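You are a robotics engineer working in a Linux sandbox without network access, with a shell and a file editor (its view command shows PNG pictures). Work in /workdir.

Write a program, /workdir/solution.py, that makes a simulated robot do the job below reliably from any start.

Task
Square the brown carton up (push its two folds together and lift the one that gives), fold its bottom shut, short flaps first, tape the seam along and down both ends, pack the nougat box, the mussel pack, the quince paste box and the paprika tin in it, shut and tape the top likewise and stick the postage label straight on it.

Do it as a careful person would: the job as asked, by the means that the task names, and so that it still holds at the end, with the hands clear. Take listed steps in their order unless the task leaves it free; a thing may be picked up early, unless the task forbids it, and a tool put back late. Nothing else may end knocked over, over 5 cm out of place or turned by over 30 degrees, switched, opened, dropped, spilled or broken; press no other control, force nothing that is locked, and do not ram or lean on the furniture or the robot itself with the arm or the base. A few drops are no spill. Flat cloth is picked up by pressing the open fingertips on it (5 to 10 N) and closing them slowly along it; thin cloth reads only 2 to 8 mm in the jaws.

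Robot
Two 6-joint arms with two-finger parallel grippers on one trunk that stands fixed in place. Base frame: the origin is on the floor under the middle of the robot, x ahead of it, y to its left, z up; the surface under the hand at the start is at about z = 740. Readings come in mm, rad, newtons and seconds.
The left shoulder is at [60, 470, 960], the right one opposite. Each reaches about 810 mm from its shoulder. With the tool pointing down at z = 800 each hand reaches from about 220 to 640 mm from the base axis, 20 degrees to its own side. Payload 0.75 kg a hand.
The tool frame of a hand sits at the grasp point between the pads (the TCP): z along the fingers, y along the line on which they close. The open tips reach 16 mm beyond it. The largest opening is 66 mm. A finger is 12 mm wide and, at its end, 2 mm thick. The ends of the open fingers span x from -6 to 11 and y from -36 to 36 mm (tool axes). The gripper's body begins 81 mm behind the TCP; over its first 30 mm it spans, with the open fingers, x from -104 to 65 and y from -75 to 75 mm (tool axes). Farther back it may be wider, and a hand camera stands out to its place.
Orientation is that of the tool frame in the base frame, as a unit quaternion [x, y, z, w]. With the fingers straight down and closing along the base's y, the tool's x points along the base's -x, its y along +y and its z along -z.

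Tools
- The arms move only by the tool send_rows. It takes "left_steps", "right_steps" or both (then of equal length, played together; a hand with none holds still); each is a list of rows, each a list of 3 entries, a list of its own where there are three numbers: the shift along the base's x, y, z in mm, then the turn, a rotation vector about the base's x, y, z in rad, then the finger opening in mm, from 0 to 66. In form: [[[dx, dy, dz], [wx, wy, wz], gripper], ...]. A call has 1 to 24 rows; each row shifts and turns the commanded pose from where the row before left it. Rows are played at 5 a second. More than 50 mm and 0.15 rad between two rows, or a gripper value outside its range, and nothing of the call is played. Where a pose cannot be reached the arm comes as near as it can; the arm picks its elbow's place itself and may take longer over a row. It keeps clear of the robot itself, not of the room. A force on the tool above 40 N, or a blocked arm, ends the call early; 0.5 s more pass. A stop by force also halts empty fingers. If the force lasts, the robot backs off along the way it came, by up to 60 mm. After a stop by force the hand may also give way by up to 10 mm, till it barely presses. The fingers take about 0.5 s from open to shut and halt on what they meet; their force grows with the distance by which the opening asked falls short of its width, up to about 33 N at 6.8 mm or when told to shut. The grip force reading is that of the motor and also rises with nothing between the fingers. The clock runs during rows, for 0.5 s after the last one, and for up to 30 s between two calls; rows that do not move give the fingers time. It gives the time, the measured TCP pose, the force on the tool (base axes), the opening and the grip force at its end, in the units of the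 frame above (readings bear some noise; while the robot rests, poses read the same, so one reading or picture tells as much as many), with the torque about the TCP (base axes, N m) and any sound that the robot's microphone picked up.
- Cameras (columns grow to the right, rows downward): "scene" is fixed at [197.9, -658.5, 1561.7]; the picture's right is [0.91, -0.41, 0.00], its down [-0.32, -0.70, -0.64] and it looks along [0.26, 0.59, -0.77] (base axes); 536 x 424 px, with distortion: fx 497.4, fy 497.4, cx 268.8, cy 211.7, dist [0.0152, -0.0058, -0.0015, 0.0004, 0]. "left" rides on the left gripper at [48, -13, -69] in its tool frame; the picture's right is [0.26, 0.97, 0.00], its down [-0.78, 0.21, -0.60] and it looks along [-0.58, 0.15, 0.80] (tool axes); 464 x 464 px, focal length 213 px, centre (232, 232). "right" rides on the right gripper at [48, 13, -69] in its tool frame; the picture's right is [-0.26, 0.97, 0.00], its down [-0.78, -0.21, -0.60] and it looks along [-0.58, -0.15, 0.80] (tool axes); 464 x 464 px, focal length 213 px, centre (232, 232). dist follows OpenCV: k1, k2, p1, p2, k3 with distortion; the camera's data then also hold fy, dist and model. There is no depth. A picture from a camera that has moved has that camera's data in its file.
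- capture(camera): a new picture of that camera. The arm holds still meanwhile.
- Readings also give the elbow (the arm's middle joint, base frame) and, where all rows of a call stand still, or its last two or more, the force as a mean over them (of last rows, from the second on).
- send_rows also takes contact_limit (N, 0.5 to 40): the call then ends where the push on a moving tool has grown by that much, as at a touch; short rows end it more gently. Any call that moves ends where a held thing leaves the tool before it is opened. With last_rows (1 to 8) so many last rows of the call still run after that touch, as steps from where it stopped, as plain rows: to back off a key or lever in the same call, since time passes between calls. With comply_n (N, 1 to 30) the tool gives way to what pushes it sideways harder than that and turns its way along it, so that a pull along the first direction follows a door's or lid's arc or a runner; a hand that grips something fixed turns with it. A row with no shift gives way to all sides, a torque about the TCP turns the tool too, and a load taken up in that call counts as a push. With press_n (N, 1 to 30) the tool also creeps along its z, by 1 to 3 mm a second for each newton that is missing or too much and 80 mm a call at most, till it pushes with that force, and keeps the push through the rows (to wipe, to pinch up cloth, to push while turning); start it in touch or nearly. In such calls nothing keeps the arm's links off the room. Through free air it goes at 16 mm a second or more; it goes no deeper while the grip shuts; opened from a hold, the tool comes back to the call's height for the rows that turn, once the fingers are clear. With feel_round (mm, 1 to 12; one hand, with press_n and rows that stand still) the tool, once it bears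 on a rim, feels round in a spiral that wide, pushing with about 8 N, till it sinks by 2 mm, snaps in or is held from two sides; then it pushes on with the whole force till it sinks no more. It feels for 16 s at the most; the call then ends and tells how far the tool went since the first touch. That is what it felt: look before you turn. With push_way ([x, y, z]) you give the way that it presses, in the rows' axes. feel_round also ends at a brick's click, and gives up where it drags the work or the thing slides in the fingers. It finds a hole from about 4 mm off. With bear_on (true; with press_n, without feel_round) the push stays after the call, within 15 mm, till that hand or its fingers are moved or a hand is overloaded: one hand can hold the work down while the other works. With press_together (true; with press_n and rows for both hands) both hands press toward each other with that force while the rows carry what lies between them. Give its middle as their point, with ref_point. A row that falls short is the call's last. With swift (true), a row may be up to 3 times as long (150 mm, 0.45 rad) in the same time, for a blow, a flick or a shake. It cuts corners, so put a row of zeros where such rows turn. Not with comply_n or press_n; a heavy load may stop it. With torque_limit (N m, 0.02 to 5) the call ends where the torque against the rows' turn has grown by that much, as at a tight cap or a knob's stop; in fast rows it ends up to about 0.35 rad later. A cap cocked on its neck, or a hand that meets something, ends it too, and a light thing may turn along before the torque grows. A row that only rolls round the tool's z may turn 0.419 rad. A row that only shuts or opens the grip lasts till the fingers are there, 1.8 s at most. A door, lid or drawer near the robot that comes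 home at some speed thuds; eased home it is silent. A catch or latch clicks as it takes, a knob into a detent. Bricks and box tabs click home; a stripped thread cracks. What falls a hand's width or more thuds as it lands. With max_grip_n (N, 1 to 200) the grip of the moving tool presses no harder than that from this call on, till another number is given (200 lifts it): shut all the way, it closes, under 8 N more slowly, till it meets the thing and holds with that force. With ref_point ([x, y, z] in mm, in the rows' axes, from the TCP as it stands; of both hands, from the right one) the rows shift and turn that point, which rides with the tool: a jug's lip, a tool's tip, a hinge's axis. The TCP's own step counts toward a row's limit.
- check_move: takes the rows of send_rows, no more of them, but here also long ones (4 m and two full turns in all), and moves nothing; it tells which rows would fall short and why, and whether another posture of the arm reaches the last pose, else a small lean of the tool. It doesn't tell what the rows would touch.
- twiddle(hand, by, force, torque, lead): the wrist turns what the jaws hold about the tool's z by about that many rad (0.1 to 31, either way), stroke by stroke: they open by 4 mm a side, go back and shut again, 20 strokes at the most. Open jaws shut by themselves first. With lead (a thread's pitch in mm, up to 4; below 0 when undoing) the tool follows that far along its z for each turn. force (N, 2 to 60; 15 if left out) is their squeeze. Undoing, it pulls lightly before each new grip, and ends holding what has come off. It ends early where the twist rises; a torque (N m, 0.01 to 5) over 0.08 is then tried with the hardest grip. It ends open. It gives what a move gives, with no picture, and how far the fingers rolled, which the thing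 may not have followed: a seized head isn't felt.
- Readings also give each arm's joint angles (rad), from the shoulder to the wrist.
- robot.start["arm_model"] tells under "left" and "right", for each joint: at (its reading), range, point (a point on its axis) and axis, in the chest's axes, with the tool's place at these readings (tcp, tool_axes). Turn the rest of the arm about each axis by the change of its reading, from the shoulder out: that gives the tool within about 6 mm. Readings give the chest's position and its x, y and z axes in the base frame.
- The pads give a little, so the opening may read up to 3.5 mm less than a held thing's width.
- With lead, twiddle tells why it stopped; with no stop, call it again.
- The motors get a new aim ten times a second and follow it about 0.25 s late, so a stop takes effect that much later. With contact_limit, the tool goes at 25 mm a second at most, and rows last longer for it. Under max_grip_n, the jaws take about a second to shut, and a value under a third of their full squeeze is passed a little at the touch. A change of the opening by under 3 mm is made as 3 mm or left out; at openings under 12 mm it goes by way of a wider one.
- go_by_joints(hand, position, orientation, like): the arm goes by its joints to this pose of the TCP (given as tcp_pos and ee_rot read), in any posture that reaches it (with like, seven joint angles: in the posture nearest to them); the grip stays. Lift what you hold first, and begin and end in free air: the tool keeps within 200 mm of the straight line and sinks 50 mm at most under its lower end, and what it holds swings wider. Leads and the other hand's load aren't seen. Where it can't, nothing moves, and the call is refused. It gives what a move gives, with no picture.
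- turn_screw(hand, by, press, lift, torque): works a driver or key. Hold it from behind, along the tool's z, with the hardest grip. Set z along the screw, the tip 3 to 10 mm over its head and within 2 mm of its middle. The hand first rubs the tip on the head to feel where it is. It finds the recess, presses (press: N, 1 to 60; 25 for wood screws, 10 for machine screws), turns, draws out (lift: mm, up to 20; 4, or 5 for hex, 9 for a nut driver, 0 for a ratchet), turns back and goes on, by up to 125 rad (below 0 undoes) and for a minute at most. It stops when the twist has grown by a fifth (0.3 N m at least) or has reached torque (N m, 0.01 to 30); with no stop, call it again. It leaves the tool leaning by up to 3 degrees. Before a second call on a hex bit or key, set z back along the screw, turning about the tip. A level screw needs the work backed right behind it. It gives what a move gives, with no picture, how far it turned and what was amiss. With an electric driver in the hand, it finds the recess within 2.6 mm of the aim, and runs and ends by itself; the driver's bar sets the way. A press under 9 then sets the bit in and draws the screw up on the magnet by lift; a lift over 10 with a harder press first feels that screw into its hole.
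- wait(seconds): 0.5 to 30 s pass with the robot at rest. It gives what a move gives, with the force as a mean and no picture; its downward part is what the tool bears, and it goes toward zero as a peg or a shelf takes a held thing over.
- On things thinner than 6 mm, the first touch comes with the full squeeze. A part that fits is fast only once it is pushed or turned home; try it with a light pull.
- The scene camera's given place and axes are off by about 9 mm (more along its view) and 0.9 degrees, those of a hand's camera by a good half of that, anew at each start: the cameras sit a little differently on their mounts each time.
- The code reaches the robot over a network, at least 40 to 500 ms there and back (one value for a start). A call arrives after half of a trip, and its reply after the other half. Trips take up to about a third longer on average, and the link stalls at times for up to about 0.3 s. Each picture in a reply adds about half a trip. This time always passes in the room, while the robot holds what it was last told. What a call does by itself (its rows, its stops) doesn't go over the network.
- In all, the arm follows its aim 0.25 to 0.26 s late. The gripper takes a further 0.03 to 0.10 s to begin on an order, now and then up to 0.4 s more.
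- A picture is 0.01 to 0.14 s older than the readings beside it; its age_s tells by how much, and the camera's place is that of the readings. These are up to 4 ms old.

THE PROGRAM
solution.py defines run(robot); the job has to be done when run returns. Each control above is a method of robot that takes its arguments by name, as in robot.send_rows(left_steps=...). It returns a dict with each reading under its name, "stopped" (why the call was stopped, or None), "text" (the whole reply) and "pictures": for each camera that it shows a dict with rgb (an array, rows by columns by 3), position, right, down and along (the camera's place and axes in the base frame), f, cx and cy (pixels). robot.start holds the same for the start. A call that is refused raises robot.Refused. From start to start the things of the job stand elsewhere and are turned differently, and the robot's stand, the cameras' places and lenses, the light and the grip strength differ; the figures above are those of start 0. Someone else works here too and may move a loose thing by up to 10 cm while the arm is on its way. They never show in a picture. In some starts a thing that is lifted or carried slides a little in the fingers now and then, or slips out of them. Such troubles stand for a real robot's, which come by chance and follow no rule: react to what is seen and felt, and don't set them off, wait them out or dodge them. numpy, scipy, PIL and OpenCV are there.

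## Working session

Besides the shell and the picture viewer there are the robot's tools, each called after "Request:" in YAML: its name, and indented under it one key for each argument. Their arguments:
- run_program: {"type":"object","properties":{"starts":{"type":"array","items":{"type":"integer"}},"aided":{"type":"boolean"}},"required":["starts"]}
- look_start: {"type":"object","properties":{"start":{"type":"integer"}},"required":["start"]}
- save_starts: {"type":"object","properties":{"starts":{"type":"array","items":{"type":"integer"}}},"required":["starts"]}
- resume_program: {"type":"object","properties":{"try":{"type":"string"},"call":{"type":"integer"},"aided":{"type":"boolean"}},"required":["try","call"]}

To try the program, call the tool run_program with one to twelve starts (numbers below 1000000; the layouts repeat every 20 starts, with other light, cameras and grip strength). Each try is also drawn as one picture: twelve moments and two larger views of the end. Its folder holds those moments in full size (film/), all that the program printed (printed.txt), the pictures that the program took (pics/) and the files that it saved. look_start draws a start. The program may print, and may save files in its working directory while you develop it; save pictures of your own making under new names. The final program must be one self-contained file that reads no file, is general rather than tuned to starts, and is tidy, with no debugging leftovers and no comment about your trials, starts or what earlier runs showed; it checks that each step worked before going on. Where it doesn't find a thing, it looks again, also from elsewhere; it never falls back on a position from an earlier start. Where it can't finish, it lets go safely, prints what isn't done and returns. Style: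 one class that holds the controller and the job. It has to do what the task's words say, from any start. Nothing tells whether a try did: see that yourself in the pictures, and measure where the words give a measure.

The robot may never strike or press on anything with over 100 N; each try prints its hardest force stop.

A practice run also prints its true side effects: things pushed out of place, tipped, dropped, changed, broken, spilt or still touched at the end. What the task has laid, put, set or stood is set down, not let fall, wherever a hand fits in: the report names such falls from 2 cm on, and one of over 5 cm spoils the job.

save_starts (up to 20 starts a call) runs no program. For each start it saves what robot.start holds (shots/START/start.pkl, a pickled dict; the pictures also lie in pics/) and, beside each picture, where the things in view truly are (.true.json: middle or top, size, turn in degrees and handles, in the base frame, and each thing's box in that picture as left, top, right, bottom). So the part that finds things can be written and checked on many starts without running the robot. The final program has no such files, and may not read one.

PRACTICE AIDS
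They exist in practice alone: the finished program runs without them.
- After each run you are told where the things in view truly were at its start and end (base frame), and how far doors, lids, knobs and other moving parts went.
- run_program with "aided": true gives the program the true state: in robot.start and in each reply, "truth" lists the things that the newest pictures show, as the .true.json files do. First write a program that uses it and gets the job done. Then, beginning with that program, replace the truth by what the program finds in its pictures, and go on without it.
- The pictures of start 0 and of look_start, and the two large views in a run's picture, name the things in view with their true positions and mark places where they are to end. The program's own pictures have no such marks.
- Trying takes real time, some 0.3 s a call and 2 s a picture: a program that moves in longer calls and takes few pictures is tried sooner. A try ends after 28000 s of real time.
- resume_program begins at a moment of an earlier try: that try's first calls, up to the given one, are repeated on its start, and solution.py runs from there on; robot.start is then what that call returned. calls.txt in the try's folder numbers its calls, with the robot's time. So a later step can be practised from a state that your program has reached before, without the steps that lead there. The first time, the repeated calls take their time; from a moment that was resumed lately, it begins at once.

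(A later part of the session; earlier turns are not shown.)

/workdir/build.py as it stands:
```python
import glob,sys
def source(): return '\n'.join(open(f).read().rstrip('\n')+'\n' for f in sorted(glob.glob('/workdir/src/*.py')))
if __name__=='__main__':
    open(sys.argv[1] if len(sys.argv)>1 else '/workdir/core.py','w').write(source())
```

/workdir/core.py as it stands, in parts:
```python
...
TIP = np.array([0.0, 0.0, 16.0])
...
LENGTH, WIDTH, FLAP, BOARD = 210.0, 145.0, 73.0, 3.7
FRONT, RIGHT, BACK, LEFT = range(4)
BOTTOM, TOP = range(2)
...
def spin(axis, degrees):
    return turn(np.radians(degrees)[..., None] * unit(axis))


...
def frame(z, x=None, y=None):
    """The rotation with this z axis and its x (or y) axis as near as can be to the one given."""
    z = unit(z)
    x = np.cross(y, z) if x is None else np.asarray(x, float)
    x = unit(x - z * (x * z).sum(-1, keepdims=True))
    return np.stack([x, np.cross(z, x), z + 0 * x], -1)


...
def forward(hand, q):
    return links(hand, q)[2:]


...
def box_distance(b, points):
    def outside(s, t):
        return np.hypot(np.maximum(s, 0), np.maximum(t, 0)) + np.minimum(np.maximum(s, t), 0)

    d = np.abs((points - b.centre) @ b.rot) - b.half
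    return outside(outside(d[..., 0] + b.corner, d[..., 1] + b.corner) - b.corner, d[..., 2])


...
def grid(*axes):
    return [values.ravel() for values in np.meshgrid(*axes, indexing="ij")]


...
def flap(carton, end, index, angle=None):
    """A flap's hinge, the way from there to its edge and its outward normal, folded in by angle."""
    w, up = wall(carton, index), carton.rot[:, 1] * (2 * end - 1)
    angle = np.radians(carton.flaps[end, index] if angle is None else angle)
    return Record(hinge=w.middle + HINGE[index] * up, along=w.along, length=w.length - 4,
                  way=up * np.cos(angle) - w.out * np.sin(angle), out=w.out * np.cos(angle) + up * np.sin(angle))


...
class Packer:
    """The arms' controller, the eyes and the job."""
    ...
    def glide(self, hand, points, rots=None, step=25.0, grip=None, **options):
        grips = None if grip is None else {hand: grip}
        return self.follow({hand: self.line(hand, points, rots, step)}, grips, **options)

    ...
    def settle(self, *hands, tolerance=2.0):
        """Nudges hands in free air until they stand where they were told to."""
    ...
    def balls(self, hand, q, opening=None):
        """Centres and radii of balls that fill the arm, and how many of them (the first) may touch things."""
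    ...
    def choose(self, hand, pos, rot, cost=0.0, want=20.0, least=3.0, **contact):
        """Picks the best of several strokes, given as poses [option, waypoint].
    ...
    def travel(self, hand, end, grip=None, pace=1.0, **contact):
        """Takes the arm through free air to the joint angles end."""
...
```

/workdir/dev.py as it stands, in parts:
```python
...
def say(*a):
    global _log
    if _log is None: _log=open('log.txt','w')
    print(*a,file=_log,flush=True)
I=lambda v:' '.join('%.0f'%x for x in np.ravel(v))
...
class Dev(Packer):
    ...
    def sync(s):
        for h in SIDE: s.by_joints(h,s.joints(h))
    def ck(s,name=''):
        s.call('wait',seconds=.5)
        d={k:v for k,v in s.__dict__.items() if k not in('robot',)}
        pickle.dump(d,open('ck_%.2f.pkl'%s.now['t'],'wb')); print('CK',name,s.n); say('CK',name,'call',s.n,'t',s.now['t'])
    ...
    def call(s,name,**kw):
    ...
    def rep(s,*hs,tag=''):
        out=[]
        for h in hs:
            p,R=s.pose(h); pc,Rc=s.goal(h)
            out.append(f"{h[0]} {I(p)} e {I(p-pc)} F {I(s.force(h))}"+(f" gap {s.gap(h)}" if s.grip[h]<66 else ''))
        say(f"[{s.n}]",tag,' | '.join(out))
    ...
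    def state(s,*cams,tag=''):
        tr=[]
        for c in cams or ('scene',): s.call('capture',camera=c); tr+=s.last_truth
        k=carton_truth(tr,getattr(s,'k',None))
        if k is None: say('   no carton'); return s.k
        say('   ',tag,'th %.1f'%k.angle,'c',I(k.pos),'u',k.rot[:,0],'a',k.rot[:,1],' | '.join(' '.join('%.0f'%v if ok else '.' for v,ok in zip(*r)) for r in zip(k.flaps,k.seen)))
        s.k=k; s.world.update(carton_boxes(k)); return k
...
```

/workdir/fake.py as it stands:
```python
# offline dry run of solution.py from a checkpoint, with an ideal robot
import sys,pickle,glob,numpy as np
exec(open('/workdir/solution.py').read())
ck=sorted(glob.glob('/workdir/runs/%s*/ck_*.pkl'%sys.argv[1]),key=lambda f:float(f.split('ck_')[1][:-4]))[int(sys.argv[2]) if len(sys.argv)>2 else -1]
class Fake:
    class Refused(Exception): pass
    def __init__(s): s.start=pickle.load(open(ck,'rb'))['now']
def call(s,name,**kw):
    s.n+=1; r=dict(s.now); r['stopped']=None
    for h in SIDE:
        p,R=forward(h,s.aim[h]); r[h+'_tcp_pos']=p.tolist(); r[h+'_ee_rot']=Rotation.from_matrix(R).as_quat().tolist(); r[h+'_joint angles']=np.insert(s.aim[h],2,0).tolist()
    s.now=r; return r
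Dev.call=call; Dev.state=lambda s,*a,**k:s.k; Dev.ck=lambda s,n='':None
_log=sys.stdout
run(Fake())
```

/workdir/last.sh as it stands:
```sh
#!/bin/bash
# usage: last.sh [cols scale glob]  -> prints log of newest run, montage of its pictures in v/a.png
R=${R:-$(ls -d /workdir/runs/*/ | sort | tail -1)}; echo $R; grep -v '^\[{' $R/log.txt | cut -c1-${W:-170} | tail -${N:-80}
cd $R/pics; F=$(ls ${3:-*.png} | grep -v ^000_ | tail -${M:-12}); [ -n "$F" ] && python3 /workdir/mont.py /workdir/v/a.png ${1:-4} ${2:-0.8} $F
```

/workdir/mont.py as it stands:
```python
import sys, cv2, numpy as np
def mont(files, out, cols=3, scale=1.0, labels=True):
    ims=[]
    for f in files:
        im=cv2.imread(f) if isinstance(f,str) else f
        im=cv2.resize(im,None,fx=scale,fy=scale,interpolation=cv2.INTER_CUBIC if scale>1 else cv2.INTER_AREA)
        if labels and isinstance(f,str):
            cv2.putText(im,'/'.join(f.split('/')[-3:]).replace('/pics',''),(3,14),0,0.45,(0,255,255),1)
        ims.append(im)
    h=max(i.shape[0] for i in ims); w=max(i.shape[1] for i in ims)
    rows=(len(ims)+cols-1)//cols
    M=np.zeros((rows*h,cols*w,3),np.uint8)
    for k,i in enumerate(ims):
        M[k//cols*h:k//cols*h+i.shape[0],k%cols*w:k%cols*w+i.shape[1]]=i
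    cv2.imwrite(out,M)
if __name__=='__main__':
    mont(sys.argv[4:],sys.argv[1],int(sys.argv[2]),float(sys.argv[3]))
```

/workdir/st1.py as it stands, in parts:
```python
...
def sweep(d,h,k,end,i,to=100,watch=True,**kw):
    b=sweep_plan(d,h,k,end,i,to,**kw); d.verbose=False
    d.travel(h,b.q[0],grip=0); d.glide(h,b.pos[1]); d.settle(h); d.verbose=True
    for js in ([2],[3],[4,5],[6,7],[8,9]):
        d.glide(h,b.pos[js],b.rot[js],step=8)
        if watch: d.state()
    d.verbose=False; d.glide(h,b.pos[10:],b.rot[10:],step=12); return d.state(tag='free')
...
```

Request:
resume_program:
  try: "runs/050_start6"
  call: 209
  aided: true

```text
start 6: the program ran to its end; ended at 286 s after 44 calls; force stops 2, the hardest at 42 N; side effects: carton back bottom is still touched; picture: runs/052_start6/film.png
truly, at the start (base frame, mm): brown carton middle [431.0, -128.0, 742.0], turned -90.0 degrees; nougat box middle [572.0, 200.0, 759.0], turned 87.0 degrees; brown carton inside top [388.0, -128.0, 816.0], turned -90.0 degrees; mussel pack middle [486.0, 193.0, 762.0], turned 82.0 degrees; quince paste box middle [398.0, 326.0, 766.0], turned 81.0 degrees; paprika tin middle [518.0, 315.0, 781.0], turned 91.0 degrees; postage label middle [372.0, 203.0, 823.0], turned 85.0 degrees; label feeder middle [346.0, 206.0, 785.0], turned 85.0 degrees; brown carton left bottom flap middle [349.0, -95.0, 748.0], turned to 0.0 degrees (shut 90.0, open 0.0); brown carton front bottom flap middle [345.0, -128.0, 742.0], turned to 0.0 degrees (shut 90.0, open 0.0); brown carton left wall middle [431.0, -95.0, 748.0], turned to 2.0 degrees (shut 90.0, open 0.0); parcel board middle [451.0, 246.0, 744.0], turned 85.0 degrees; brown carton left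 top flap middle [512.0, -95.0, 748.0], turned to 0.0 degrees (shut 90.0, open 0.0); brown carton back bottom flap middle [346.0, -273.0, 751.0], turned to 0.0 degrees (shut 90.0, open 0.0); brown carton front top flap middle [516.0, -128.0, 742.0], turned to 0.0 degrees (shut 90.0, open 0.0); brown carton back wall middle [431.0, -273.0, 751.0], turned to 178.0 degrees (shut 90.0, open 0.0)
truly, at the end (base frame, mm): brown carton middle [366.0, -163.0, 870.0], turned -179.0 degrees; nougat box middle [572.0, 200.0, 759.0], turned 87.0 degrees; brown carton inside top [367.0, -240.0, 908.0], turned -179.0 degrees; mussel pack middle [486.0, 193.0, 762.0], turned 82.0 degrees; quince paste box middle [398.0, 326.0, 766.0], turned 81.0 degrees; paprika tin middle [518.0, 315.0, 781.0], turned 91.0 degrees; postage label middle [372.0, 203.0, 823.0], turned 85.0 degrees; brown carton front bottom flap middle [366.0, -167.0, 955.0], turned to -1.4 degrees (shut 90.0, open 0.0); brown carton left bottom flap middle [436.0, -238.0, 926.0], turned to 64.7 degrees (shut 90.0, open 0.0); brown carton back bottom flap middle [359.0, -318.0, 946.0], turned to -2.2 degrees (shut 90.0, open 0.0); brown carton right bottom flap middle [290.0, -244.0, 922.0], turned to 70.1 degrees (shut 90.0, open 0.0); brown carton back wall middle [359.0, -312.0, 861.0], turned to 93.5 degrees (shut 90.0, open 0.0); brown carton left wall middle [469.0, -237.0, 865.0], turned to 86.5 degrees (shut 90.0, open 0.0); brown carton right wall middle [256.0, -239.0, 865.0], turned to 86.5 degrees (shut 90.0, open 0.0); brown carton front top flap middle [366.0, -159.0, 785.0], turned to 0.5 degrees (shut 90.0, open 0.0); brown carton back top flap middle [359.0, -306.0, 776.0], turned to 1.7 degrees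 (shut 90.0, open 0.0)
truly, parts that move: brown carton left bottom flap turns from 90 (shut) to 0 (open) degrees: 0 at the start, 0 to 65 on the way, 64.7 at the end; brown carton front bottom flap turns from 90 (shut) to 0 (open) degrees: 0 at the start, -1.6 to 0 on the way, -1.4 at the end; brown carton left wall turns from 90 (shut) to 0 (open) degrees: 2 at the start, 2 to 87.3 on the way, 86.5 at the end; brown carton left top flap turns from 90 (shut) to 0 (open) degrees: 0 at the start, -1.3 to 0 on the way, -1.3 at the end; brown carton back bottom flap turns from 90 (shut) to 0 (open) degrees: 0 at the start, -4.3 to 0 on the way, -2.2 at the end; brown carton front top flap turns from 90 (shut) to 0 (open) degrees: 0 at the start, 0 to 0.9 on the way, 0.5 at the end; brown carton back wall turns from 90 (shut) to 0 (open) degrees: 178 at the start, 92.7 to 178 on the way, 93.5 at the end; brown carton right bottom flap turns from 90 (shut) to 0 (open) degrees: 46.5 at the start, 46.5 to 132.8 on the way, 70.1 at the end
CK out 237
CK hold 253
```

```bash
cd /workdir && M=8 ./last.sh 4 0.8
```

```text
/workdir/runs/052_start6/
loaded /workdir/runs/050_start6/ck_241.20.pkl
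     th 87.2 c 392 -152 861 u [-1.   -0.02 -0.  ] a [ 0. -0. -1.] -2 46 -2 65 | . . . -1
sweep -15 -15 0 room -4
[216]  r 335 -139 948 e 0 1 4 F -10 -6 1 gap 0.0
[217]  r 341 -139 936 e -0 1 3 F -11 -7 2 gap 0.0
[218]  r 344 -139 937 e -0 0 6 F -2 -1 -5 gap 0.0
[219]  r 340 -143 927 e -0 2 5 F 8 7 2 gap 0.0
[220]  r 318 -144 879 e 1 1 3 F 9 8 -0 gap 0.0
    free th 87.3 c 364 -151 861 u [-1.   -0.02  0.  ] a [-0.  0. -1.] -2 70 -2 65 | . -1 . .
sweep 0 0 270 room 23
[225]  r 362 -218 986 e 0 5 7 F 1 4 17 gap 0.0
     th 87.3 c 364 -153 862 u [-1.   -0.02 -0.  ] a [-0.    0.01 -1.  ] -1 70 -2 65 | . . 1 .
[227]  r 362 -241 985 e 0 3 14 F 4 2 12 gap 0.0
     th 87.3 c 364 -165 869 u [-1.   -0.01 -0.  ] a [-0.    0.11 -0.99] -1 70 -2 65 | . . 1 .
[229]  r 363 -272 948 e 1 -1 -1 F 1 -0 6 gap 0.0
     th 86.8 c 364 -196 881 u [-1.   -0.04  0.  ] a [-0.02  0.39 -0.92] -1 70 -2 65 | . -1 1 .
[231]  r 362 -273 923 e -0 -0 -1 F -8 -5 -2 gap 0.0
     th 86.8 c 364 -196 881 u [-1.   -0.04 -0.  ] a [-0.01  0.39 -0.92] -1 70 -2 65 | . -1 1 -1
[233]  r 364 -264 896 e 1 2 3 F -8 -4 2 gap 0.0
     th 86.6 c 365 -197 873 u [-1.    0.01  0.  ] a [ 0.    0.23 -0.97] -2 70 -4 65 | . -1 7 .
    free th 86.5 c 363 -230 861 u [-1.   -0.01 -0.  ] a [ 0. -0. -1.] -1 70 -2 65 | . . 2 .
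CK out call 237 t 273.6
[[ 0.19 -0.08  2.11  1.12  1.19 -1.89]
 [ 0.19  0.14  2.25  1.28  1.06 -2.26]] 60.0
[241]  r 359 -243 965 e 1 0 0 F 1 0 6
     th 86.5 c 362 -231 862 u [-1.   -0.01 -0.  ] a [-0.    0.01 -1.  ] -1 70 -2 65 | 0 . 2 .
[244]  r 361 -242 957 e 2 2 13 F -2 -0 23
     th 86.5 c 362 -237 865 u [-1.   -0.01 -0.  ] a [-0.    0.05 -1.  ] -1 70 -2 65 | 0 . 2 .
  STOPPED stopped in row 3 (right hand): the force on the tool passed its limit at 42 N (the readings are from after the
[247]  r 364 -239 957 e 0 0 0 F -3 0 2
     th 86.5 c 362 -238 865 u [-1.   -0.01  0.  ] a [-0.    0.06 -1.  ] -1 70 -2 65 | 0 . 2 .
  STOPPED stopped in row 5 (right hand): the force on the tool passed its limit at 40 N (the readings are from after the
[250]  r 366 -239 960 e 0 0 0 F -3 1 1
     th 86.5 c 362 -238 865 u [-1.   -0.01 -0.  ] a [-0.    0.06 -1.  ] -1 70 -2 65 | 0 . 2 .
CK hold call 253 t 285.5
```

View /workdir/v/a.png

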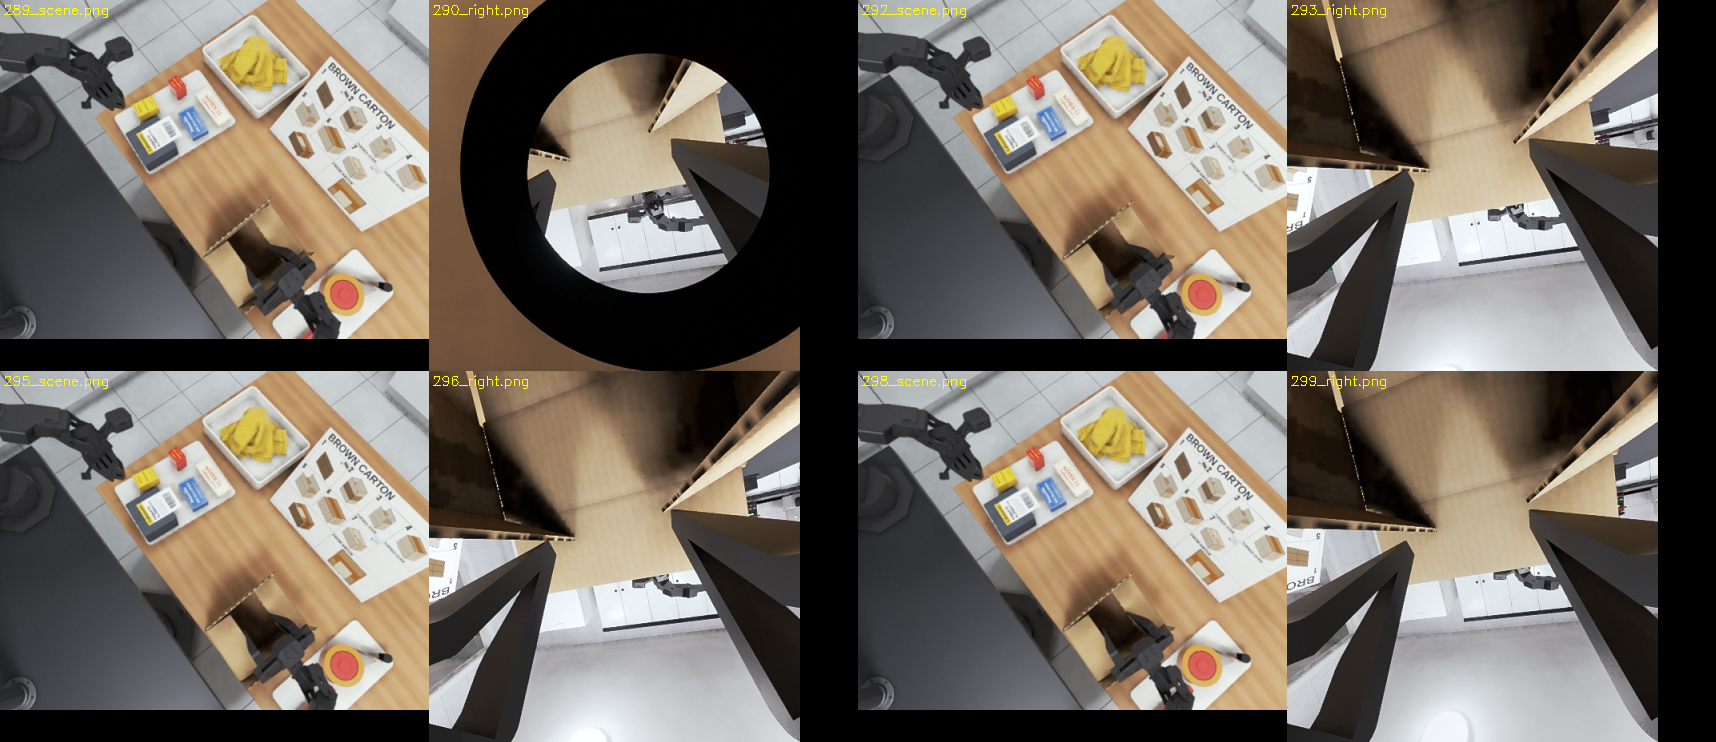

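```bash
cd /workdir && cat >> st1.py <<'EOF'
def crease(d,h,k,end,i,deep=42):
    f0=flap(k,end,i,0); axis=np.cross(f0.way,-f0.out)
    o,t,ro=grid([-15,0,15],[0,-10],[0,180]); R=spin(axis,t)@frame(-f0.way,y=f0.out)@spin(Z,ro); sg=(R[...,1]@f0.out)[:,None]
    P=[]
    for x,z,gap in ((52,70,66),(52,25,66),(54,0,66),(52,-25,66),(46,-deep,58),(30,-deep,40),(10,-deep,14)):
        P.append(f0.hinge+o[:,None]*f0.along-x*f0.out+z*f0.way-R@TIP+sg*R[...,1]*gap/2)
    b=d.choose(h,np.stack(P,1),R[:,None],cost=np.abs(o)/30+np.abs(t)/20,opening=40,ignore=(f'carton flap {end}{i}','carton wall'),want=12,least=-10)
    say('crease',o[b.index],t[b.index],ro[b.index],'room %.0f'%b.room); d.verbose=False
    d.travel(h,b.q[0],grip=66); d.glide(h,b.pos[1]); d.settle(h); d.verbose=True
    d.glide(h,b.pos[2:4],step=10); d.state()
    for j,gap in ((4,58),(5,40),(6,14)): d.glide(h,b.pos[j],grip=gap,step=5); say(d.now[h+'_grasp_force']); d.state()
    d.call('wait',seconds=3); d.verbose=False; d.glide(h,b.pos[3],grip=66,step=10); d.glide(h,b.pos[0]); return d.state(tag='free')
def long3(d):
    k=d.state(); k=crease(d,'right',k,BOTTOM,LEFT); d.call('wait',seconds=10); k=d.state(); d.ck('creased')
EOF
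cat > solution.py <<'EOF'
exec(open('/workdir/dev.py').read()); exec(open('/workdir/st1.py').read())
def run(robot):
    d=Dev(robot,6); long3(d)
EOF
python3 fake.py 050 2>&1 | grep -v '^\[' | tail
```

```text
loaded /workdir/runs/050_start6/ck_241.20.pkl
crease -15 0 0 room -3
25.3
25.3
25.3
```

Request:
resume_program:
  try: "runs/050_start6"
  call: 209
  aided: true

```text
start 6: the program ran to its end; ended at 274 s after 19 calls; force stops 0; side effects: none; picture: runs/053_start6/film.png
truly, at the start (base frame, mm): brown carton middle [431.0, -128.0, 742.0], turned -90.0 degrees; nougat box middle [572.0, 200.0, 759.0], turned 87.0 degrees; brown carton inside top [388.0, -128.0, 816.0], turned -90.0 degrees; mussel pack middle [486.0, 193.0, 762.0], turned 82.0 degrees; quince paste box middle [398.0, 326.0, 766.0], turned 81.0 degrees; paprika tin middle [518.0, 315.0, 781.0], turned 91.0 degrees; postage label middle [372.0, 203.0, 823.0], turned 85.0 degrees; label feeder middle [346.0, 206.0, 785.0], turned 85.0 degrees; brown carton left bottom flap middle [349.0, -95.0, 748.0], turned to 0.0 degrees (shut 90.0, open 0.0); brown carton front bottom flap middle [345.0, -128.0, 742.0], turned to 0.0 degrees (shut 90.0, open 0.0); brown carton left wall middle [431.0, -95.0, 748.0], turned to 2.0 degrees (shut 90.0, open 0.0); parcel board middle [451.0, 246.0, 744.0], turned 85.0 degrees; brown carton left top flap middle [512.0, -95.0, 748.0], turned to 0.0 degrees (shut 90.0, open 0.0); brown carton back bottom flap middle [346.0, -273.0, 751.0], turned to 0.0 degrees (shut 90.0, open 0.0); brown carton front top flap middle [516.0, -128.0, 742.0], turned to 0.0 degrees (shut 90.0, open 0.0); brown carton back wall middle [431.0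, -273.0, 751.0], turned to 178.0 degrees (shut 90.0, open 0.0)
truly, at the end (base frame, mm): brown carton middle [393.0, -80.0, 861.0], turned -178.0 degrees; nougat box middle [572.0, 200.0, 759.0], turned 87.0 degrees; brown carton inside top [395.0, -154.0, 904.0], turned -178.0 degrees; mussel pack middle [486.0, 193.0, 762.0], turned 82.0 degrees; quince paste box middle [398.0, 326.0, 766.0], turned 81.0 degrees; paprika tin middle [518.0, 315.0, 781.0], turned 91.0 degrees; postage label middle [372.0, 203.0, 823.0], turned 85.0 degrees; brown carton left bottom flap middle [466.0, -150.0, 888.0], turned to 118.2 degrees (shut 90.0, open 0.0); brown carton back bottom flap middle [391.0, -230.0, 947.0], turned to -1.9 degrees (shut 90.0, open 0.0); brown carton left wall middle [498.0, -151.0, 861.0], turned to 87.0 degrees (shut 90.0, open 0.0); brown carton front bottom flap middle [392.0, -79.0, 947.0], turned to -1.5 degrees (shut 90.0, open 0.0); brown carton back wall middle [391.0, -229.0, 861.0], turned to 93.0 degrees (shut 90.0, open 0.0); brown carton right bottom flap middle [311.0, -159.0, 931.0], turned to 46.3 degrees (shut 90.0, open 0.0); brown carton left top flap middle [499.0, -151.0, 780.0], turned to -1.3 degrees (shut 90.0, open 0.0); label feeder middle [346.0, 206.0, 785.0], turned 85.0 degrees; brown carton right wall middle [285.0, -158.0, 861.0], turned to 87.0 degrees (shut 90.0, open 0.0)
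truly, parts that move: brown carton left bottom flap turns from 90 (shut) to 0 (open) degrees: 0 at the start, 0 to 167.3 on the way, 118.2 at the end; brown carton front bottom flap turns from 90 (shut) to 0 (open) degrees: 0 at the start, -1.5 to 0 on the way, -1.5 at the end; brown carton left wall turns from 90 (shut) to 0 (open) degrees: 2 at the start, 2 to 87.3 on the way, 87 at the end; brown carton left top flap turns from 90 (shut) to 0 (open) degrees: 0 at the start, -1.3 to 0 on the way, -1.3 at the end; brown carton back bottom flap turns from 90 (shut) to 0 (open) degrees: 0 at the start, -2 to 0 on the way, -1.9 at the end; brown carton front top flap turns from 90 (shut) to 0 (open) degrees: 0 at the start, 0 to 0.9 on the way, 0.9 at the end; brown carton back wall turns from 90 (shut) to 0 (open) degrees: 178 at the start, 92.7 to 178 on the way, 93 at the end; brown carton right bottom flap turns from 90 (shut) to 0 (open) degrees: 46.5 at the start, 46.3 to 46.5 on the way, 46.3 at the end
CK creased 228
```

```bash
cd /workdir && M=8 ./last.sh 4 0.8
```

```text
/workdir/runs/053_start6/
loaded /workdir/runs/050_start6/ck_241.20.pkl
     th 87.2 c 392 -152 861 u [-1.   -0.02 -0.  ] a [ 0. -0. -1.] -2 46 -2 65 | . . . -1
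crease -15 0 0 room -3
[214]  r 478 -166 899 e 1 -1 2 F 4 1 6
     th 87.3 c 392 -152 861 u [-1.   -0.02  0.  ] a [-0.  0. -1.] -2 46 -2 116 | 1 . 1 -1
[216]  r 481 -165 883 e 2 -0 2 F 2 2 7 gap 58.1
0.8
     th 87.3 c 395 -152 861 u [-1.   -0.02 -0.  ] a [ 0. -0. -1.] -2 46 -2 130 | 1 . 1 -1
[218]  r 488 -165 881 e 1 -1 1 F -12 -9 -1 gap 31.1
2.9
     th 86.7 c 394 -153 861 u [-1.   -0.03 -0.  ] a [ 0.  0. -1.] -2 46 -2 146 | 1 . 1 -1
  STOPPED stopped in row 2 (right hand): the held thing left the tool; the commanded pose is now the measured one
[220]  r 494 -166 881 e 0 0 0 F 2 3 2 gap 12.9
1.9
     th 86.3 c 391 -154 862 u [-1.   -0.04  0.01] a [-0.01  0.   -1.  ] -2 46 -2 167 | 1 . 1 -1
    free th 87.0 c 392 -155 861 u [-1.   -0.03 -0.  ] a [ 0. -0. -1.] -2 46 -2 118 | . . . -1
     th 87.0 c 392 -155 861 u [-1.   -0.03 -0.  ] a [ 0. -0. -1.] -2 46 -2 118 | . . . -1
CK creased call 228 t 273.6
```

```bash
cd /workdir && cat >> st1.py <<'EOF'
def long4(d):
    k=d.state(); h='right'; end,i=BOTTOM,RIGHT
    f0=flap(k,end,i,0); axis=np.cross(f0.way,-f0.out)
    o,t,ro=grid([-15,0,15],[0,-10],[0,180]); R=spin(axis,t)@frame(-f0.way,y=f0.out)@spin(Z,ro); sg=(R[...,1]@f0.out)[:,None]
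    at=lambda x,z,gap: f0.hinge+o[:,None]*f0.along-x*f0.out+z*f0.way-R@TIP+sg*R[...,1]*gap/2
    b=d.choose(h,np.stack([at(45,70,66),at(52,0,66),at(40,-42,50)],1),R[:,None],cost=np.abs(o)/30+np.abs(t)/20,opening=40,ignore=(f'carton flap {end}{i}','carton wall'),want=12,least=-10); j=b.index
    d.verbose=False; d.travel(h,b.q[0],grip=66); d.settle(h); d.glide(h,[at(45,30,66)[j],at(52,15,66)[j]],step=8)
    for x,z,gap,hold in ((52,-10,66,0),(52,-10,66,30),(52,-30,66,0),(52,-30,66,30),(44,-42,56,0),(44,-42,56,10)):
        d.glide(h,at(x,z,gap)[j],step=12,grip=gap)
        if hold: d.call('wait',seconds=hold)
        d.state(tag=f'hold {hold}'); d.glide(h,at(52,45,66)[j],grip=66); k=d.state(tag='free')
        if k.flaps[end,i]>80: break
    d.glide(h,at(52,90,66)[j]); d.ck('creased')
EOF
cat > solution.py <<'EOF'
exec(open('/workdir/dev.py').read()); exec(open('/workdir/st1.py').read())
def run(robot):
    d=Dev(robot,6); long4(d)
EOF
python3 fake.py 053 2>&1 | grep -v '^\[' | tail
```

```text
loaded /workdir/runs/053_start6/ck_273.60.pkl
```

Request:
resume_program:
  try: "runs/053_start6"
  call: 228
  aided: true

```text
start 6: the program ran to its end; ended at 372 s after 33 calls; force stops 2, the hardest at 54 N; side effects: none; picture: runs/054_start6/film.png
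truly, at the start (base frame, mm): brown carton middle [431.0, -128.0, 742.0], turned -90.0 degrees; nougat box middle [572.0, 200.0, 759.0], turned 87.0 degrees; brown carton inside top [388.0, -128.0, 816.0], turned -90.0 degrees; mussel pack middle [486.0, 193.0, 762.0], turned 82.0 degrees; quince paste box middle [398.0, 326.0, 766.0], turned 81.0 degrees; paprika tin middle [518.0, 315.0, 781.0], turned 91.0 degrees; postage label middle [372.0, 203.0, 823.0], turned 85.0 degrees; label feeder middle [346.0, 206.0, 785.0], turned 85.0 degrees; brown carton left bottom flap middle [349.0, -95.0, 748.0], turned to 0.0 degrees (shut 90.0, open 0.0); brown carton front bottom flap middle [345.0, -128.0, 742.0], turned to 0.0 degrees (shut 90.0, open 0.0); brown carton left wall middle [431.0, -95.0, 748.0], turned to 2.0 degrees (shut 90.0, open 0.0); parcel board middle [451.0, 246.0, 744.0], turned 85.0 degrees; brown carton left top flap middle [512.0, -95.0, 748.0], turned to 0.0 degrees (shut 90.0, open 0.0); brown carton back bottom flap middle [346.0, -273.0, 751.0], turned to 0.0 degrees (shut 90.0, open 0.0); brown carton front top flap middle [516.0, -128.0, 742.0], turned to 0.0 degrees (shut 90.0, open 0.0); brown carton back wall middle [431.0, -273.0, 751.0], turned to 178.0 degrees (shut 90.0, open 0.0)
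truly, at the end (base frame, mm): brown carton middle [378.0, -69.0, 861.0], turned -179.0 degrees; nougat box middle [572.0, 200.0, 759.0], turned 87.0 degrees; brown carton inside top [379.0, -143.0, 904.0], turned -179.0 degrees; mussel pack middle [486.0, 193.0, 762.0], turned 82.0 degrees; quince paste box middle [398.0, 326.0, 766.0], turned 81.0 degrees; paprika tin middle [518.0, 315.0, 781.0], turned 91.0 degrees; postage label middle [372.0, 203.0, 823.0], turned 85.0 degrees; brown carton right bottom flap middle [305.0, -145.0, 917.0], turned to 72.5 degrees (shut 90.0, open 0.0); brown carton back bottom flap middle [375.0, -218.0, 947.0], turned to -1.9 degrees (shut 90.0, open 0.0); brown carton front bottom flap middle [378.0, -68.0, 947.0], turned to -1.4 degrees (shut 90.0, open 0.0); brown carton right wall middle [270.0, -144.0, 861.0], turned to 88.2 degrees (shut 90.0, open 0.0); brown carton back wall middle [375.0, -217.0, 861.0], turned to 91.8 degrees (shut 90.0, open 0.0); brown carton left bottom flap middle [447.0, -141.0, 901.0], turned to 97.7 degrees (shut 90.0, open 0.0); label feeder middle [346.0, 206.0, 785.0], turned 85.0 degrees; brown carton left wall middle [483.0, -142.0, 861.0], turned to 88.2 degrees (shut 90.0, open 0.0); brown carton back top flap middle [375.0, -217.0, 776.0], turned to -0.1 degrees (shut 90.0, open 0.0)
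truly, parts that move: brown carton left bottom flap turns from 90 (shut) to 0 (open) degrees: 0 at the start, 0 to 167.3 on the way, 97.7 at the end; brown carton front bottom flap turns from 90 (shut) to 0 (open) degrees: 0 at the start, -1.5 to 0 on the way, -1.4 at the end; brown carton left wall turns from 90 (shut) to 0 (open) degrees: 2 at the start, 2 to 88.2 on the way, 88.2 at the end; brown carton left top flap turns from 90 (shut) to 0 (open) degrees: 0 at the start, -1.3 to 0 on the way, -1.3 at the end; brown carton back bottom flap turns from 90 (shut) to 0 (open) degrees: 0 at the start, -2 to 0 on the way, -1.9 at the end; brown carton front top flap turns from 90 (shut) to 0 (open) degrees: 0 at the start, 0 to 9.8 on the way, 3.7 at the end; brown carton back wall turns from 90 (shut) to 0 (open) degrees: 178 at the start, 91 to 178 on the way, 91.8 at the end; brown carton right bottom flap turns from 90 (shut) to 0 (open) degrees: 46.5 at the start, 46.3 to 123.5 on the way, 72.5 at the end
CK creased 261
```

```bash
cd /workdir && M=8 ./last.sh 4 0.8
```

```text
/workdir/runs/054_start6/
loaded /workdir/runs/053_start6/ck_273.60.pkl
     th 87.0 c 392 -155 861 u [-1.   -0.03 -0.  ] a [ 0. -0. -1.] -2 46 -2 118 | . . . -1
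    hold 0 th 87.3 c 392 -155 861 u [-1.   -0.04  0.  ] a [-0. -0. -1.] -2 102 -2 98 | 1 -1 1 .
    free th 87.3 c 398 -157 861 u [-1.   -0.04  0.  ] a [-0.  0. -1.] -2 51 -2 98 | . -1 1 .
    hold 30 th 87.3 c 398 -157 861 u [-1.   -0.04  0.  ] a [-0.  0. -1.] -1 108 -2 98 | 1 -1 2 .
    free th 87.3 c 396 -158 861 u [-1.   -0.05  0.  ] a [-0.  0. -1.] -1 64 -2 98 | . -1 1 .
    hold 0 th 87.3 c 396 -158 861 u [-1.   -0.04  0.  ] a [-0. -0. -1.] -1 124 -2 98 | 1 -1 1 .
    free th 87.3 c 387 -158 861 u [-1.   -0.04  0.  ] a [-0. -0. -1.] -1 68 -2 98 | . -1 1 .
    hold 30 th 87.3 c 387 -159 861 u [-1.   -0.04  0.  ] a [-0.  0. -1.] -1 122 -2 98 | 1 -1 1 .
    free th 87.3 c 382 -159 861 u [-1.   -0.03  0.  ] a [-0. -0. -1.] -1 72 -2 98 | . -1 1 .
  STOPPED stopped in row 8 (right hand): the force on the tool passed its limit at 54 N (the readings are from after the
    hold 0 th 87.4 c 382 -149 861 u [-1.   -0.03  0.  ] a [-0. -0. -1.] -1 91 -2 98 | 6 -1 -1 .
    free th 87.3 c 381 -151 861 u [-1.   -0.04  0.  ] a [-0. -0. -1.] -1 72 -2 98 | . -1 -1 .
  STOPPED stopped in row 8 (right hand): the force on the tool passed its limit at 49 N (the readings are from after the
    hold 10 th 89.0 c 381 -143 861 u [-1. -0.  0.] a [-0.  0. -1.] -1 87 -2 98 | 4 -1 -0 .
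    free th 88.2 c 377 -143 861 u [-1.   -0.01  0.  ] a [-0.  0. -1.] -1 72 -2 98 | . -1 -0 .
CK creased call 261 t 371.8
```

```bash
cd /workdir && cat >> st1.py <<'EOF'
def long1(d):
    k=d.state(); d.sync(); k=sweep(d,'right',k,BOTTOM,FRONT,to=100,least=-15); d.ck('three')
EOF
cat > solution.py <<'EOF'
exec(open('/workdir/dev.py').read()); exec(open('/workdir/st1.py').read())
def run(robot):
    d=Dev(robot,6); long1(d)
EOF
python3 fake.py 054 2>&1 | grep -v '^\[' | tail
```

```text
loaded /workdir/runs/054_start6/ck_371.80.pkl
sweep 0 0 90 room 1
```

Request:
resume_program:
  try: "runs/054_start6"
  call: 261
  aided: true

```text
start 6: the program ran to its end; ended at 390 s after 20 calls; force stops 3, the hardest at 54 N; side effects: none; picture: runs/055_start6/film.png
truly, at the start (base frame, mm): brown carton middle [431.0, -128.0, 742.0], turned -90.0 degrees; nougat box middle [572.0, 200.0, 759.0], turned 87.0 degrees; brown carton inside top [388.0, -128.0, 816.0], turned -90.0 degrees; mussel pack middle [486.0, 193.0, 762.0], turned 82.0 degrees; quince paste box middle [398.0, 326.0, 766.0], turned 81.0 degrees; paprika tin middle [518.0, 315.0, 781.0], turned 91.0 degrees; postage label middle [372.0, 203.0, 823.0], turned 85.0 degrees; label feeder middle [346.0, 206.0, 785.0], turned 85.0 degrees; brown carton left bottom flap middle [349.0, -95.0, 748.0], turned to 0.0 degrees (shut 90.0, open 0.0); brown carton front bottom flap middle [345.0, -128.0, 742.0], turned to 0.0 degrees (shut 90.0, open 0.0); brown carton left wall middle [431.0, -95.0, 748.0], turned to 2.0 degrees (shut 90.0, open 0.0); parcel board middle [451.0, 246.0, 744.0], turned 85.0 degrees; brown carton left top flap middle [512.0, -95.0, 748.0], turned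 to 0.0 degrees (shut 90.0, open 0.0); brown carton back bottom flap middle [346.0, -273.0, 751.0], turned to 0.0 degrees (shut 90.0, open 0.0); brown carton front top flap middle [516.0, -128.0, 742.0], turned to 0.0 degrees (shut 90.0, open 0.0); brown carton back wall middle [431.0, -273.0, 751.0], turned to 178.0 degrees (shut 90.0, open 0.0)
truly, at the end (base frame, mm): brown carton middle [379.0, -127.0, 861.0], turned -177.0 degrees; nougat box middle [572.0, 200.0, 759.0], turned 87.0 degrees; brown carton inside top [383.0, -201.0, 903.0], turned -177.0 degrees; mussel pack middle [486.0, 193.0, 762.0], turned 82.0 degrees; quince paste box middle [398.0, 326.0, 766.0], turned 81.0 degrees; paprika tin middle [518.0, 315.0, 781.0], turned 91.0 degrees; postage label middle [372.0, 203.0, 823.0], turned 85.0 degrees; brown carton front bottom flap middle [379.0, -130.0, 946.0], turned to 5.4 degrees (shut 90.0, open 0.0); brown carton right bottom flap middle [308.0, -206.0, 917.0], turned to 72.5 degrees (shut 90.0, open 0.0); brown carton left bottom flap middle [449.0, -196.0, 901.0], turned to 97.7 degrees (shut 90.0, open 0.0); brown carton back bottom flap middle [379.0, -277.0, 946.0], turned to -1.7 degrees (shut 90.0, open 0.0); brown carton left wall middle [486.0, -196.0, 861.0], turned to 87.3 degrees (shut 90.0, open 0.0); brown carton right wall middle [273.0, -206.0, 861.0], turned to 87.3 degrees (shut 90.0, open 0.0); label feeder middle [346.0, 206.0, 785.0], turned 85.0 degrees; brown carton back wall middle [379.0, -275.0, 861.0], turned to 92.7 degrees (shut 90.0, open 0.0); brown carton front top flap middle [379.0, -126.0, 776.0], turned to -0.4 degrees (shut 90.0, open 0.0)
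truly, parts that move: brown carton left bottom flap turns from 90 (shut) to 0 (open) degrees: 0 at the start, 0 to 118.2 on the way, 97.7 at the end; brown carton front bottom flap turns from 90 (shut) to 0 (open) degrees: 0 at the start, -1.5 to 18.5 on the way, 5.4 at the end; brown carton left wall turns from 90 (shut) to 0 (open) degrees: 2 at the start, 2 to 88.2 on the way, 87.3 at the end; brown carton left top flap turns from 90 (shut) to 0 (open) degrees: 0 at the start, -1.3 to 0 on the way, -1.2 at the end; brown carton back bottom flap turns from 90 (shut) to 0 (open) degrees: 0 at the start, -1.9 to 0 on the way, -1.7 at the end; brown carton front top flap turns from 90 (shut) to 0 (open) degrees: 0 at the start, -4.3 to 9.8 on the way, -0.4 at the end; brown carton back wall turns from 90 (shut) to 0 (open) degrees: 178 at the start, 91 to 178 on the way, 92.7 at the end; brown carton right bottom flap turns from 90 (shut) to 0 (open) degrees: 46.3 at the start, 46.3 to 123.5 on the way, 72.5 at the end
CK three 281
```

```bash
cd /workdir && M=8 ./last.sh 4 0.8
```

```text
/workdir/runs/055_start6/
loaded /workdir/runs/054_start6/ck_371.80.pkl
     th 88.2 c 377 -143 861 u [-1.   -0.01  0.  ] a [-0.  0. -1.] -1 72 -2 98 | . -1 . .
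sweep 0 0 90 room 1
[269]  r 378 -65 985 e -0 1 5 F 9 8 4 gap 0.0
     th 88.2 c 376 -145 861 u [-1.   -0.01  0.  ] a [-0.  0. -1.] 4 72 -2 98 | -0 . . .
[271]  r 377 -85 985 e -1 3 11 F 9 8 8 gap 0.0
     th 88.2 c 376 -156 861 u [-1.   -0.02  0.  ] a [-0.  0. -1.] 10 72 -2 98 | -2 . . .
[273]  r 379 -110 984 e 1 5 32 F 5 6 25 gap 0.0
     th 87.7 c 377 -176 859 u [-1.   -0.01  0.  ] a [-0.    0.02 -1.  ] 12 72 -1 98 | -4 . . .
[275]  r 380 -107 979 e 2 12 51 F -15 -10 33 gap 0.0
     th 87.2 c 376 -168 861 u [-1.   -0.01  0.  ] a [-0.    0.01 -1.  ] 18 73 -2 98 | 1 . . .
  STOPPED stopped in row 3 (right hand): the force on the tool passed its limit at 40 N (the readings are from after the
[277]  r 381 -104 968 e 0 0 0 F 10 11 1 gap 0.0
     th 87.3 c 379 -201 861 u [-1.   -0.05 -0.  ] a [ 0.  0. -1.] 5 72 -2 98 | -0 . . -1
    free th 87.3 c 379 -201 861 u [-1.   -0.05  0.  ] a [-0.  0. -1.] 5 72 -2 98 | -0 . . .
CK three call 281 t 390.0
```

```bash
cd /workdir
cat >> st1.py <<'EOF'
def crease(d,h,k,end,i,to=152,s=22,r=46,watch=False):
    a0=k.flaps[end,i]; f0=flap(k,end,i,0); axis=np.cross(f0.way,-f0.out)
    o,g,g2,ro=grid([-15,0,15],[-20,0,20],[-30,-15,0,15,30],[0,180])
    base=lambda g:frame(-f0.way*np.cos(np.radians(g))[:,None]+f0.along*np.sin(np.radians(g))[:,None],y=f0.out)@spin(Z,ro)
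    P,R,G=[],[],[]
    def add(point,t,gap,lean,back=0):
        Rr=spin(axis,t)@base(lean); n=spin(axis,t)@f0.out
        P.append(point+o[:,None]*f0.along+n*(gap/2+back*.37+2*(back>0))-Rr[...,2]*(16-back)); R.append(Rr); G.append(gap)
    for a,dz,do in ((a0,45,6),(a0,10,6),(max(a0+10,12),-8,0),(max(a0+20,30),-8,0),(max(a0+25,48),-6,0),(max(a0+25,60),-4,0)):
        f=flap(k,end,i,a); add(f.hinge+BOARD*f.out+FLAP*f.way+dz*f0.way+do*f0.out,42,66,g,s)
    for a,t,w,clear in ((75,28,0,30),(90,10,.3,30),(105,-8,.7,30),(122,-20,1,12),(137,-25,1,3),(to,-25,1,0)):
        f=flap(k,end,i,a); p=f.hinge+BOARD*f.out+(r+4*(a<100))*f.way
        add(p-3*f0.way*(a<110),t,min(66,((f0.hinge-p)@f0.out+BOARD+clear)/np.cos(np.radians(t))),g+(g2-g)*w)
    add(f0.hinge-40*f0.out-5*f0.way,-15,66,g2); add(f0.hinge-40*f0.out+25*f0.way,-8,66,g2); add(f0.hinge-40*f0.out+85*f0.way,-8,66,g2)
    b=d.choose(h,np.stack(P,1),np.stack(R,1),cost=np.abs(g)/20+np.abs(g2)/20+np.abs(o)/30,opening=55,ignore=(f'carton flap {end}{i}',),touch=('carton wall',),want=14,least=-5)
    say('crease',o[b.index],g[b.index],g2[b.index],ro[b.index],'room %.0f'%b.room,I(G)); d.verbose=False
    d.travel(h,b.q[0],grip=66); d.glide(h,b.pos[1]); d.settle(h)
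    d.glide(h,b.pos[2:9],b.rot[2:9],step=8)
    if watch: d.state()
    for j in (9,10,11): d.glide(h,b.pos[j],b.rot[j],grip=G[j],step=8)
    d.rep(h); d.call('wait',seconds=3); d.state()
    d.glide(h,b.pos[12],b.rot[12],grip=66,step=10); d.glide(h,b.pos[13:],b.rot[13:]); return d.state(tag='free')
def long5(d):
    k=d.state(); k=crease(d,'right',k,BOTTOM,RIGHT,watch=True); k=crease(d,'right',k,BOTTOM,LEFT,watch=True); d.ck('creased')
    k=sweep(d,'right',k,BOTTOM,FRONT,to=115,least=-15); d.ck('three')
    k=sweep(d,'right',k,BOTTOM,BACK,to=115,least=-15); d.ck('four')
EOF
cat > solution.py <<'EOF'
exec(open('/workdir/dev.py').read()); exec(open('/workdir/st1.py').read())
def run(robot):
    d=Dev(robot,6); long5(d)
EOF
python3 fake.py 049 0 2>&1 | grep -v '^\[' | tail
```

```text
loaded /workdir/runs/049_start6/ck_169.00.pkl
crease -15 0 0 0 room 18 66 66 66 66 66 66 66 66 66 60 45 32 66 66 66
crease 15 0 15 180 room -2 66 66 66 66 66 66 66 66 66 60 45 32 66 66 66
sweep 0 0 90 room 3
sweep 0 0 90 room 3
```

```bash
cd /workdir && cat >> dev.py <<'EOF'
def why(d,h,q,opening=None,touch=(),ignore=()):
    c,r,soft=d.balls(h,q,opening); out=[]
    for n,b in d.world.items():
        if n.startswith(tuple(ignore)): continue
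        f=soft if n.startswith(tuple(touch)) else 0; D=box_distance(b,c[...,f:,:])-r[f:]; j,m=np.unravel_index(D.argmin(),D.shape)
        p,R=forward(h,q[j]); out.append((D.min(),n,j,I((c[j,m+f]-p)@R)))
    return '; '.join('%s %.0f @%d (%s)'%(n,x,j,l) for x,n,j,l in sorted(out)[:2])
_choose=Packer.choose
def choose_dev(s,hand,pos,rot,cost=0.0,want=20.0,least=3.0,**c):
    b=_choose(s,hand,pos,rot,cost,want,least,**c)
    if b is None: say('   no option')
    elif b.room<want-3: say('   tight:',why(s,hand,b.q,**c))
    return b
Dev.choose=choose_dev
EOF
python3 fake.py 049 0 2>&1 | grep -v '^\[' | tail
```

```text
loaded /workdir/runs/049_start6/ck_169.00.pkl
crease -15 0 0 0 room 18 66 66 66 66 66 66 66 66 66 60 45 32 66 66 66
   tight: carton flap 02 -2 @12 (51 13 -84); carton flap 00 2 @5 (-24 64 -91)
crease 15 0 15 180 room -2 66 66 66 66 66 66 66 66 66 60 45 32 66 66 66
   tight: carton flap 02 3 @3 (-95 -15 -107); carton flap 01 18 @9 (14 -64 -91)
sweep 0 0 90 room 3
   tight: carton flap 00 3 @3 (-95 -15 -107); carton flap 01 9 @9 (-24 64 -91)
sweep 0 0 90 room 3
```

Request:
resume_program:
  try: "runs/049_start6"
  call: 146
  aided: true

```text
start 6: the program ran to its end; ended at 252 s after 62 calls; force stops 0; side effects: none; picture: runs/056_start6/film.png
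truly, at the start (base frame, mm): brown carton middle [431.0, -128.0, 742.0], turned -90.0 degrees; nougat box middle [572.0, 200.0, 759.0], turned 87.0 degrees; brown carton inside top [388.0, -128.0, 816.0], turned -90.0 degrees; mussel pack middle [486.0, 193.0, 762.0], turned 82.0 degrees; quince paste box middle [398.0, 326.0, 766.0], turned 81.0 degrees; paprika tin middle [518.0, 315.0, 781.0], turned 91.0 degrees; postage label middle [372.0, 203.0, 823.0], turned 85.0 degrees; label feeder middle [346.0, 206.0, 785.0], turned 85.0 degrees; brown carton left bottom flap middle [349.0, -95.0, 748.0], turned to 0.0 degrees (shut 90.0, open 0.0); brown carton front bottom flap middle [345.0, -128.0, 742.0], turned to 0.0 degrees (shut 90.0, open 0.0); brown carton left wall middle [431.0, -95.0, 748.0], turned to 2.0 degrees (shut 90.0, open 0.0); parcel board middle [451.0, 246.0, 744.0], turned 85.0 degrees; brown carton left top flap middle [512.0, -95.0, 748.0], turned to 0.0 degrees (shut 90.0, open 0.0); brown carton back bottom flap middle [346.0, -273.0, 751.0], turned to 0.0 degrees (shut 90.0, open 0.0); brown carton front top flap middle [516.0, -128.0, 742.0], turned to 0.0 degrees (shut 90.0, open 0.0); brown carton back wall middle [431.0, -273.0, 751.0], turned to 178.0 degrees (shut 90.0, open 0.0)
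truly, at the end (base frame, mm): brown carton middle [387.0, -84.0, 861.0], turned 176.0 degrees; nougat box middle [572.0, 200.0, 759.0], turned 87.0 degrees; brown carton inside top [382.0, -158.0, 904.0], turned 176.0 degrees; mussel pack middle [486.0, 193.0, 762.0], turned 82.0 degrees; quince paste box middle [398.0, 326.0, 766.0], turned 81.0 degrees; paprika tin middle [518.0, 315.0, 781.0], turned 91.0 degrees; postage label middle [372.0, 203.0, 823.0], turned 85.0 degrees; brown carton back bottom flap middle [375.0, -216.0, 943.0], turned to 26.5 degrees (shut 90.0, open 0.0); brown carton right bottom flap middle [311.0, -155.0, 908.0], turned to 86.2 degrees (shut 90.0, open 0.0); brown carton left bottom flap middle [451.0, -162.0, 908.0], turned to 85.9 degrees (shut 90.0, open 0.0); brown carton front bottom flap middle [386.0, -100.0, 943.0], turned to 24.3 degrees (shut 90.0, open 0.0); brown carton back wall middle [374.0, -232.0, 861.0], turned to 91.4 degrees (shut 90.0, open 0.0); brown carton right wall middle [274.0, -152.0, 861.0], turned to 88.6 degrees (shut 90.0, open 0.0); brown carton left wall middle [487.0, -165.0, 861.0], turned to 88.6 degrees (shut 90.0, open 0.0); label feeder middle [346.0, 206.0, 785.0], turned 85.0 degrees; brown carton back top flap middle [374.0, -231.0, 776.0], turned to 1.6 degrees (shut 90.0, open 0.0)
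truly, parts that move: brown carton left bottom flap turns from 90 (shut) to 0 (open) degrees: 0 at the start, -0.8 to 147.6 on the way, 85.9 at the end; brown carton front bottom flap turns from 90 (shut) to 0 (open) degrees: 0 at the start, -1.3 to 34.3 on the way, 24.3 at the end; brown carton left wall turns from 90 (shut) to 0 (open) degrees: 2 at the start, 2 to 88.9 on the way, 88.6 at the end; brown carton left top flap turns from 90 (shut) to 0 (open) degrees: 0 at the start, -1.3 to 0 on the way, -1.3 at the end; brown carton back bottom flap turns from 90 (shut) to 0 (open) degrees: 0 at the start, -2 to 56 on the way, 26.5 at the end; brown carton front top flap turns from 90 (shut) to 0 (open) degrees: 0 at the start, -3.8 to 2.2 on the way, 2 at the end; brown carton back wall turns from 90 (shut) to 0 (open) degrees: 178 at the start, 91.1 to 178 on the way, 91.4 at the end; brown carton right bottom flap turns from 90 (shut) to 0 (open) degrees: 18.3 at the start, 18.3 to 147.8 on the way, 86.2 at the end
CK creased 175
CK three 192
CK four 208
```

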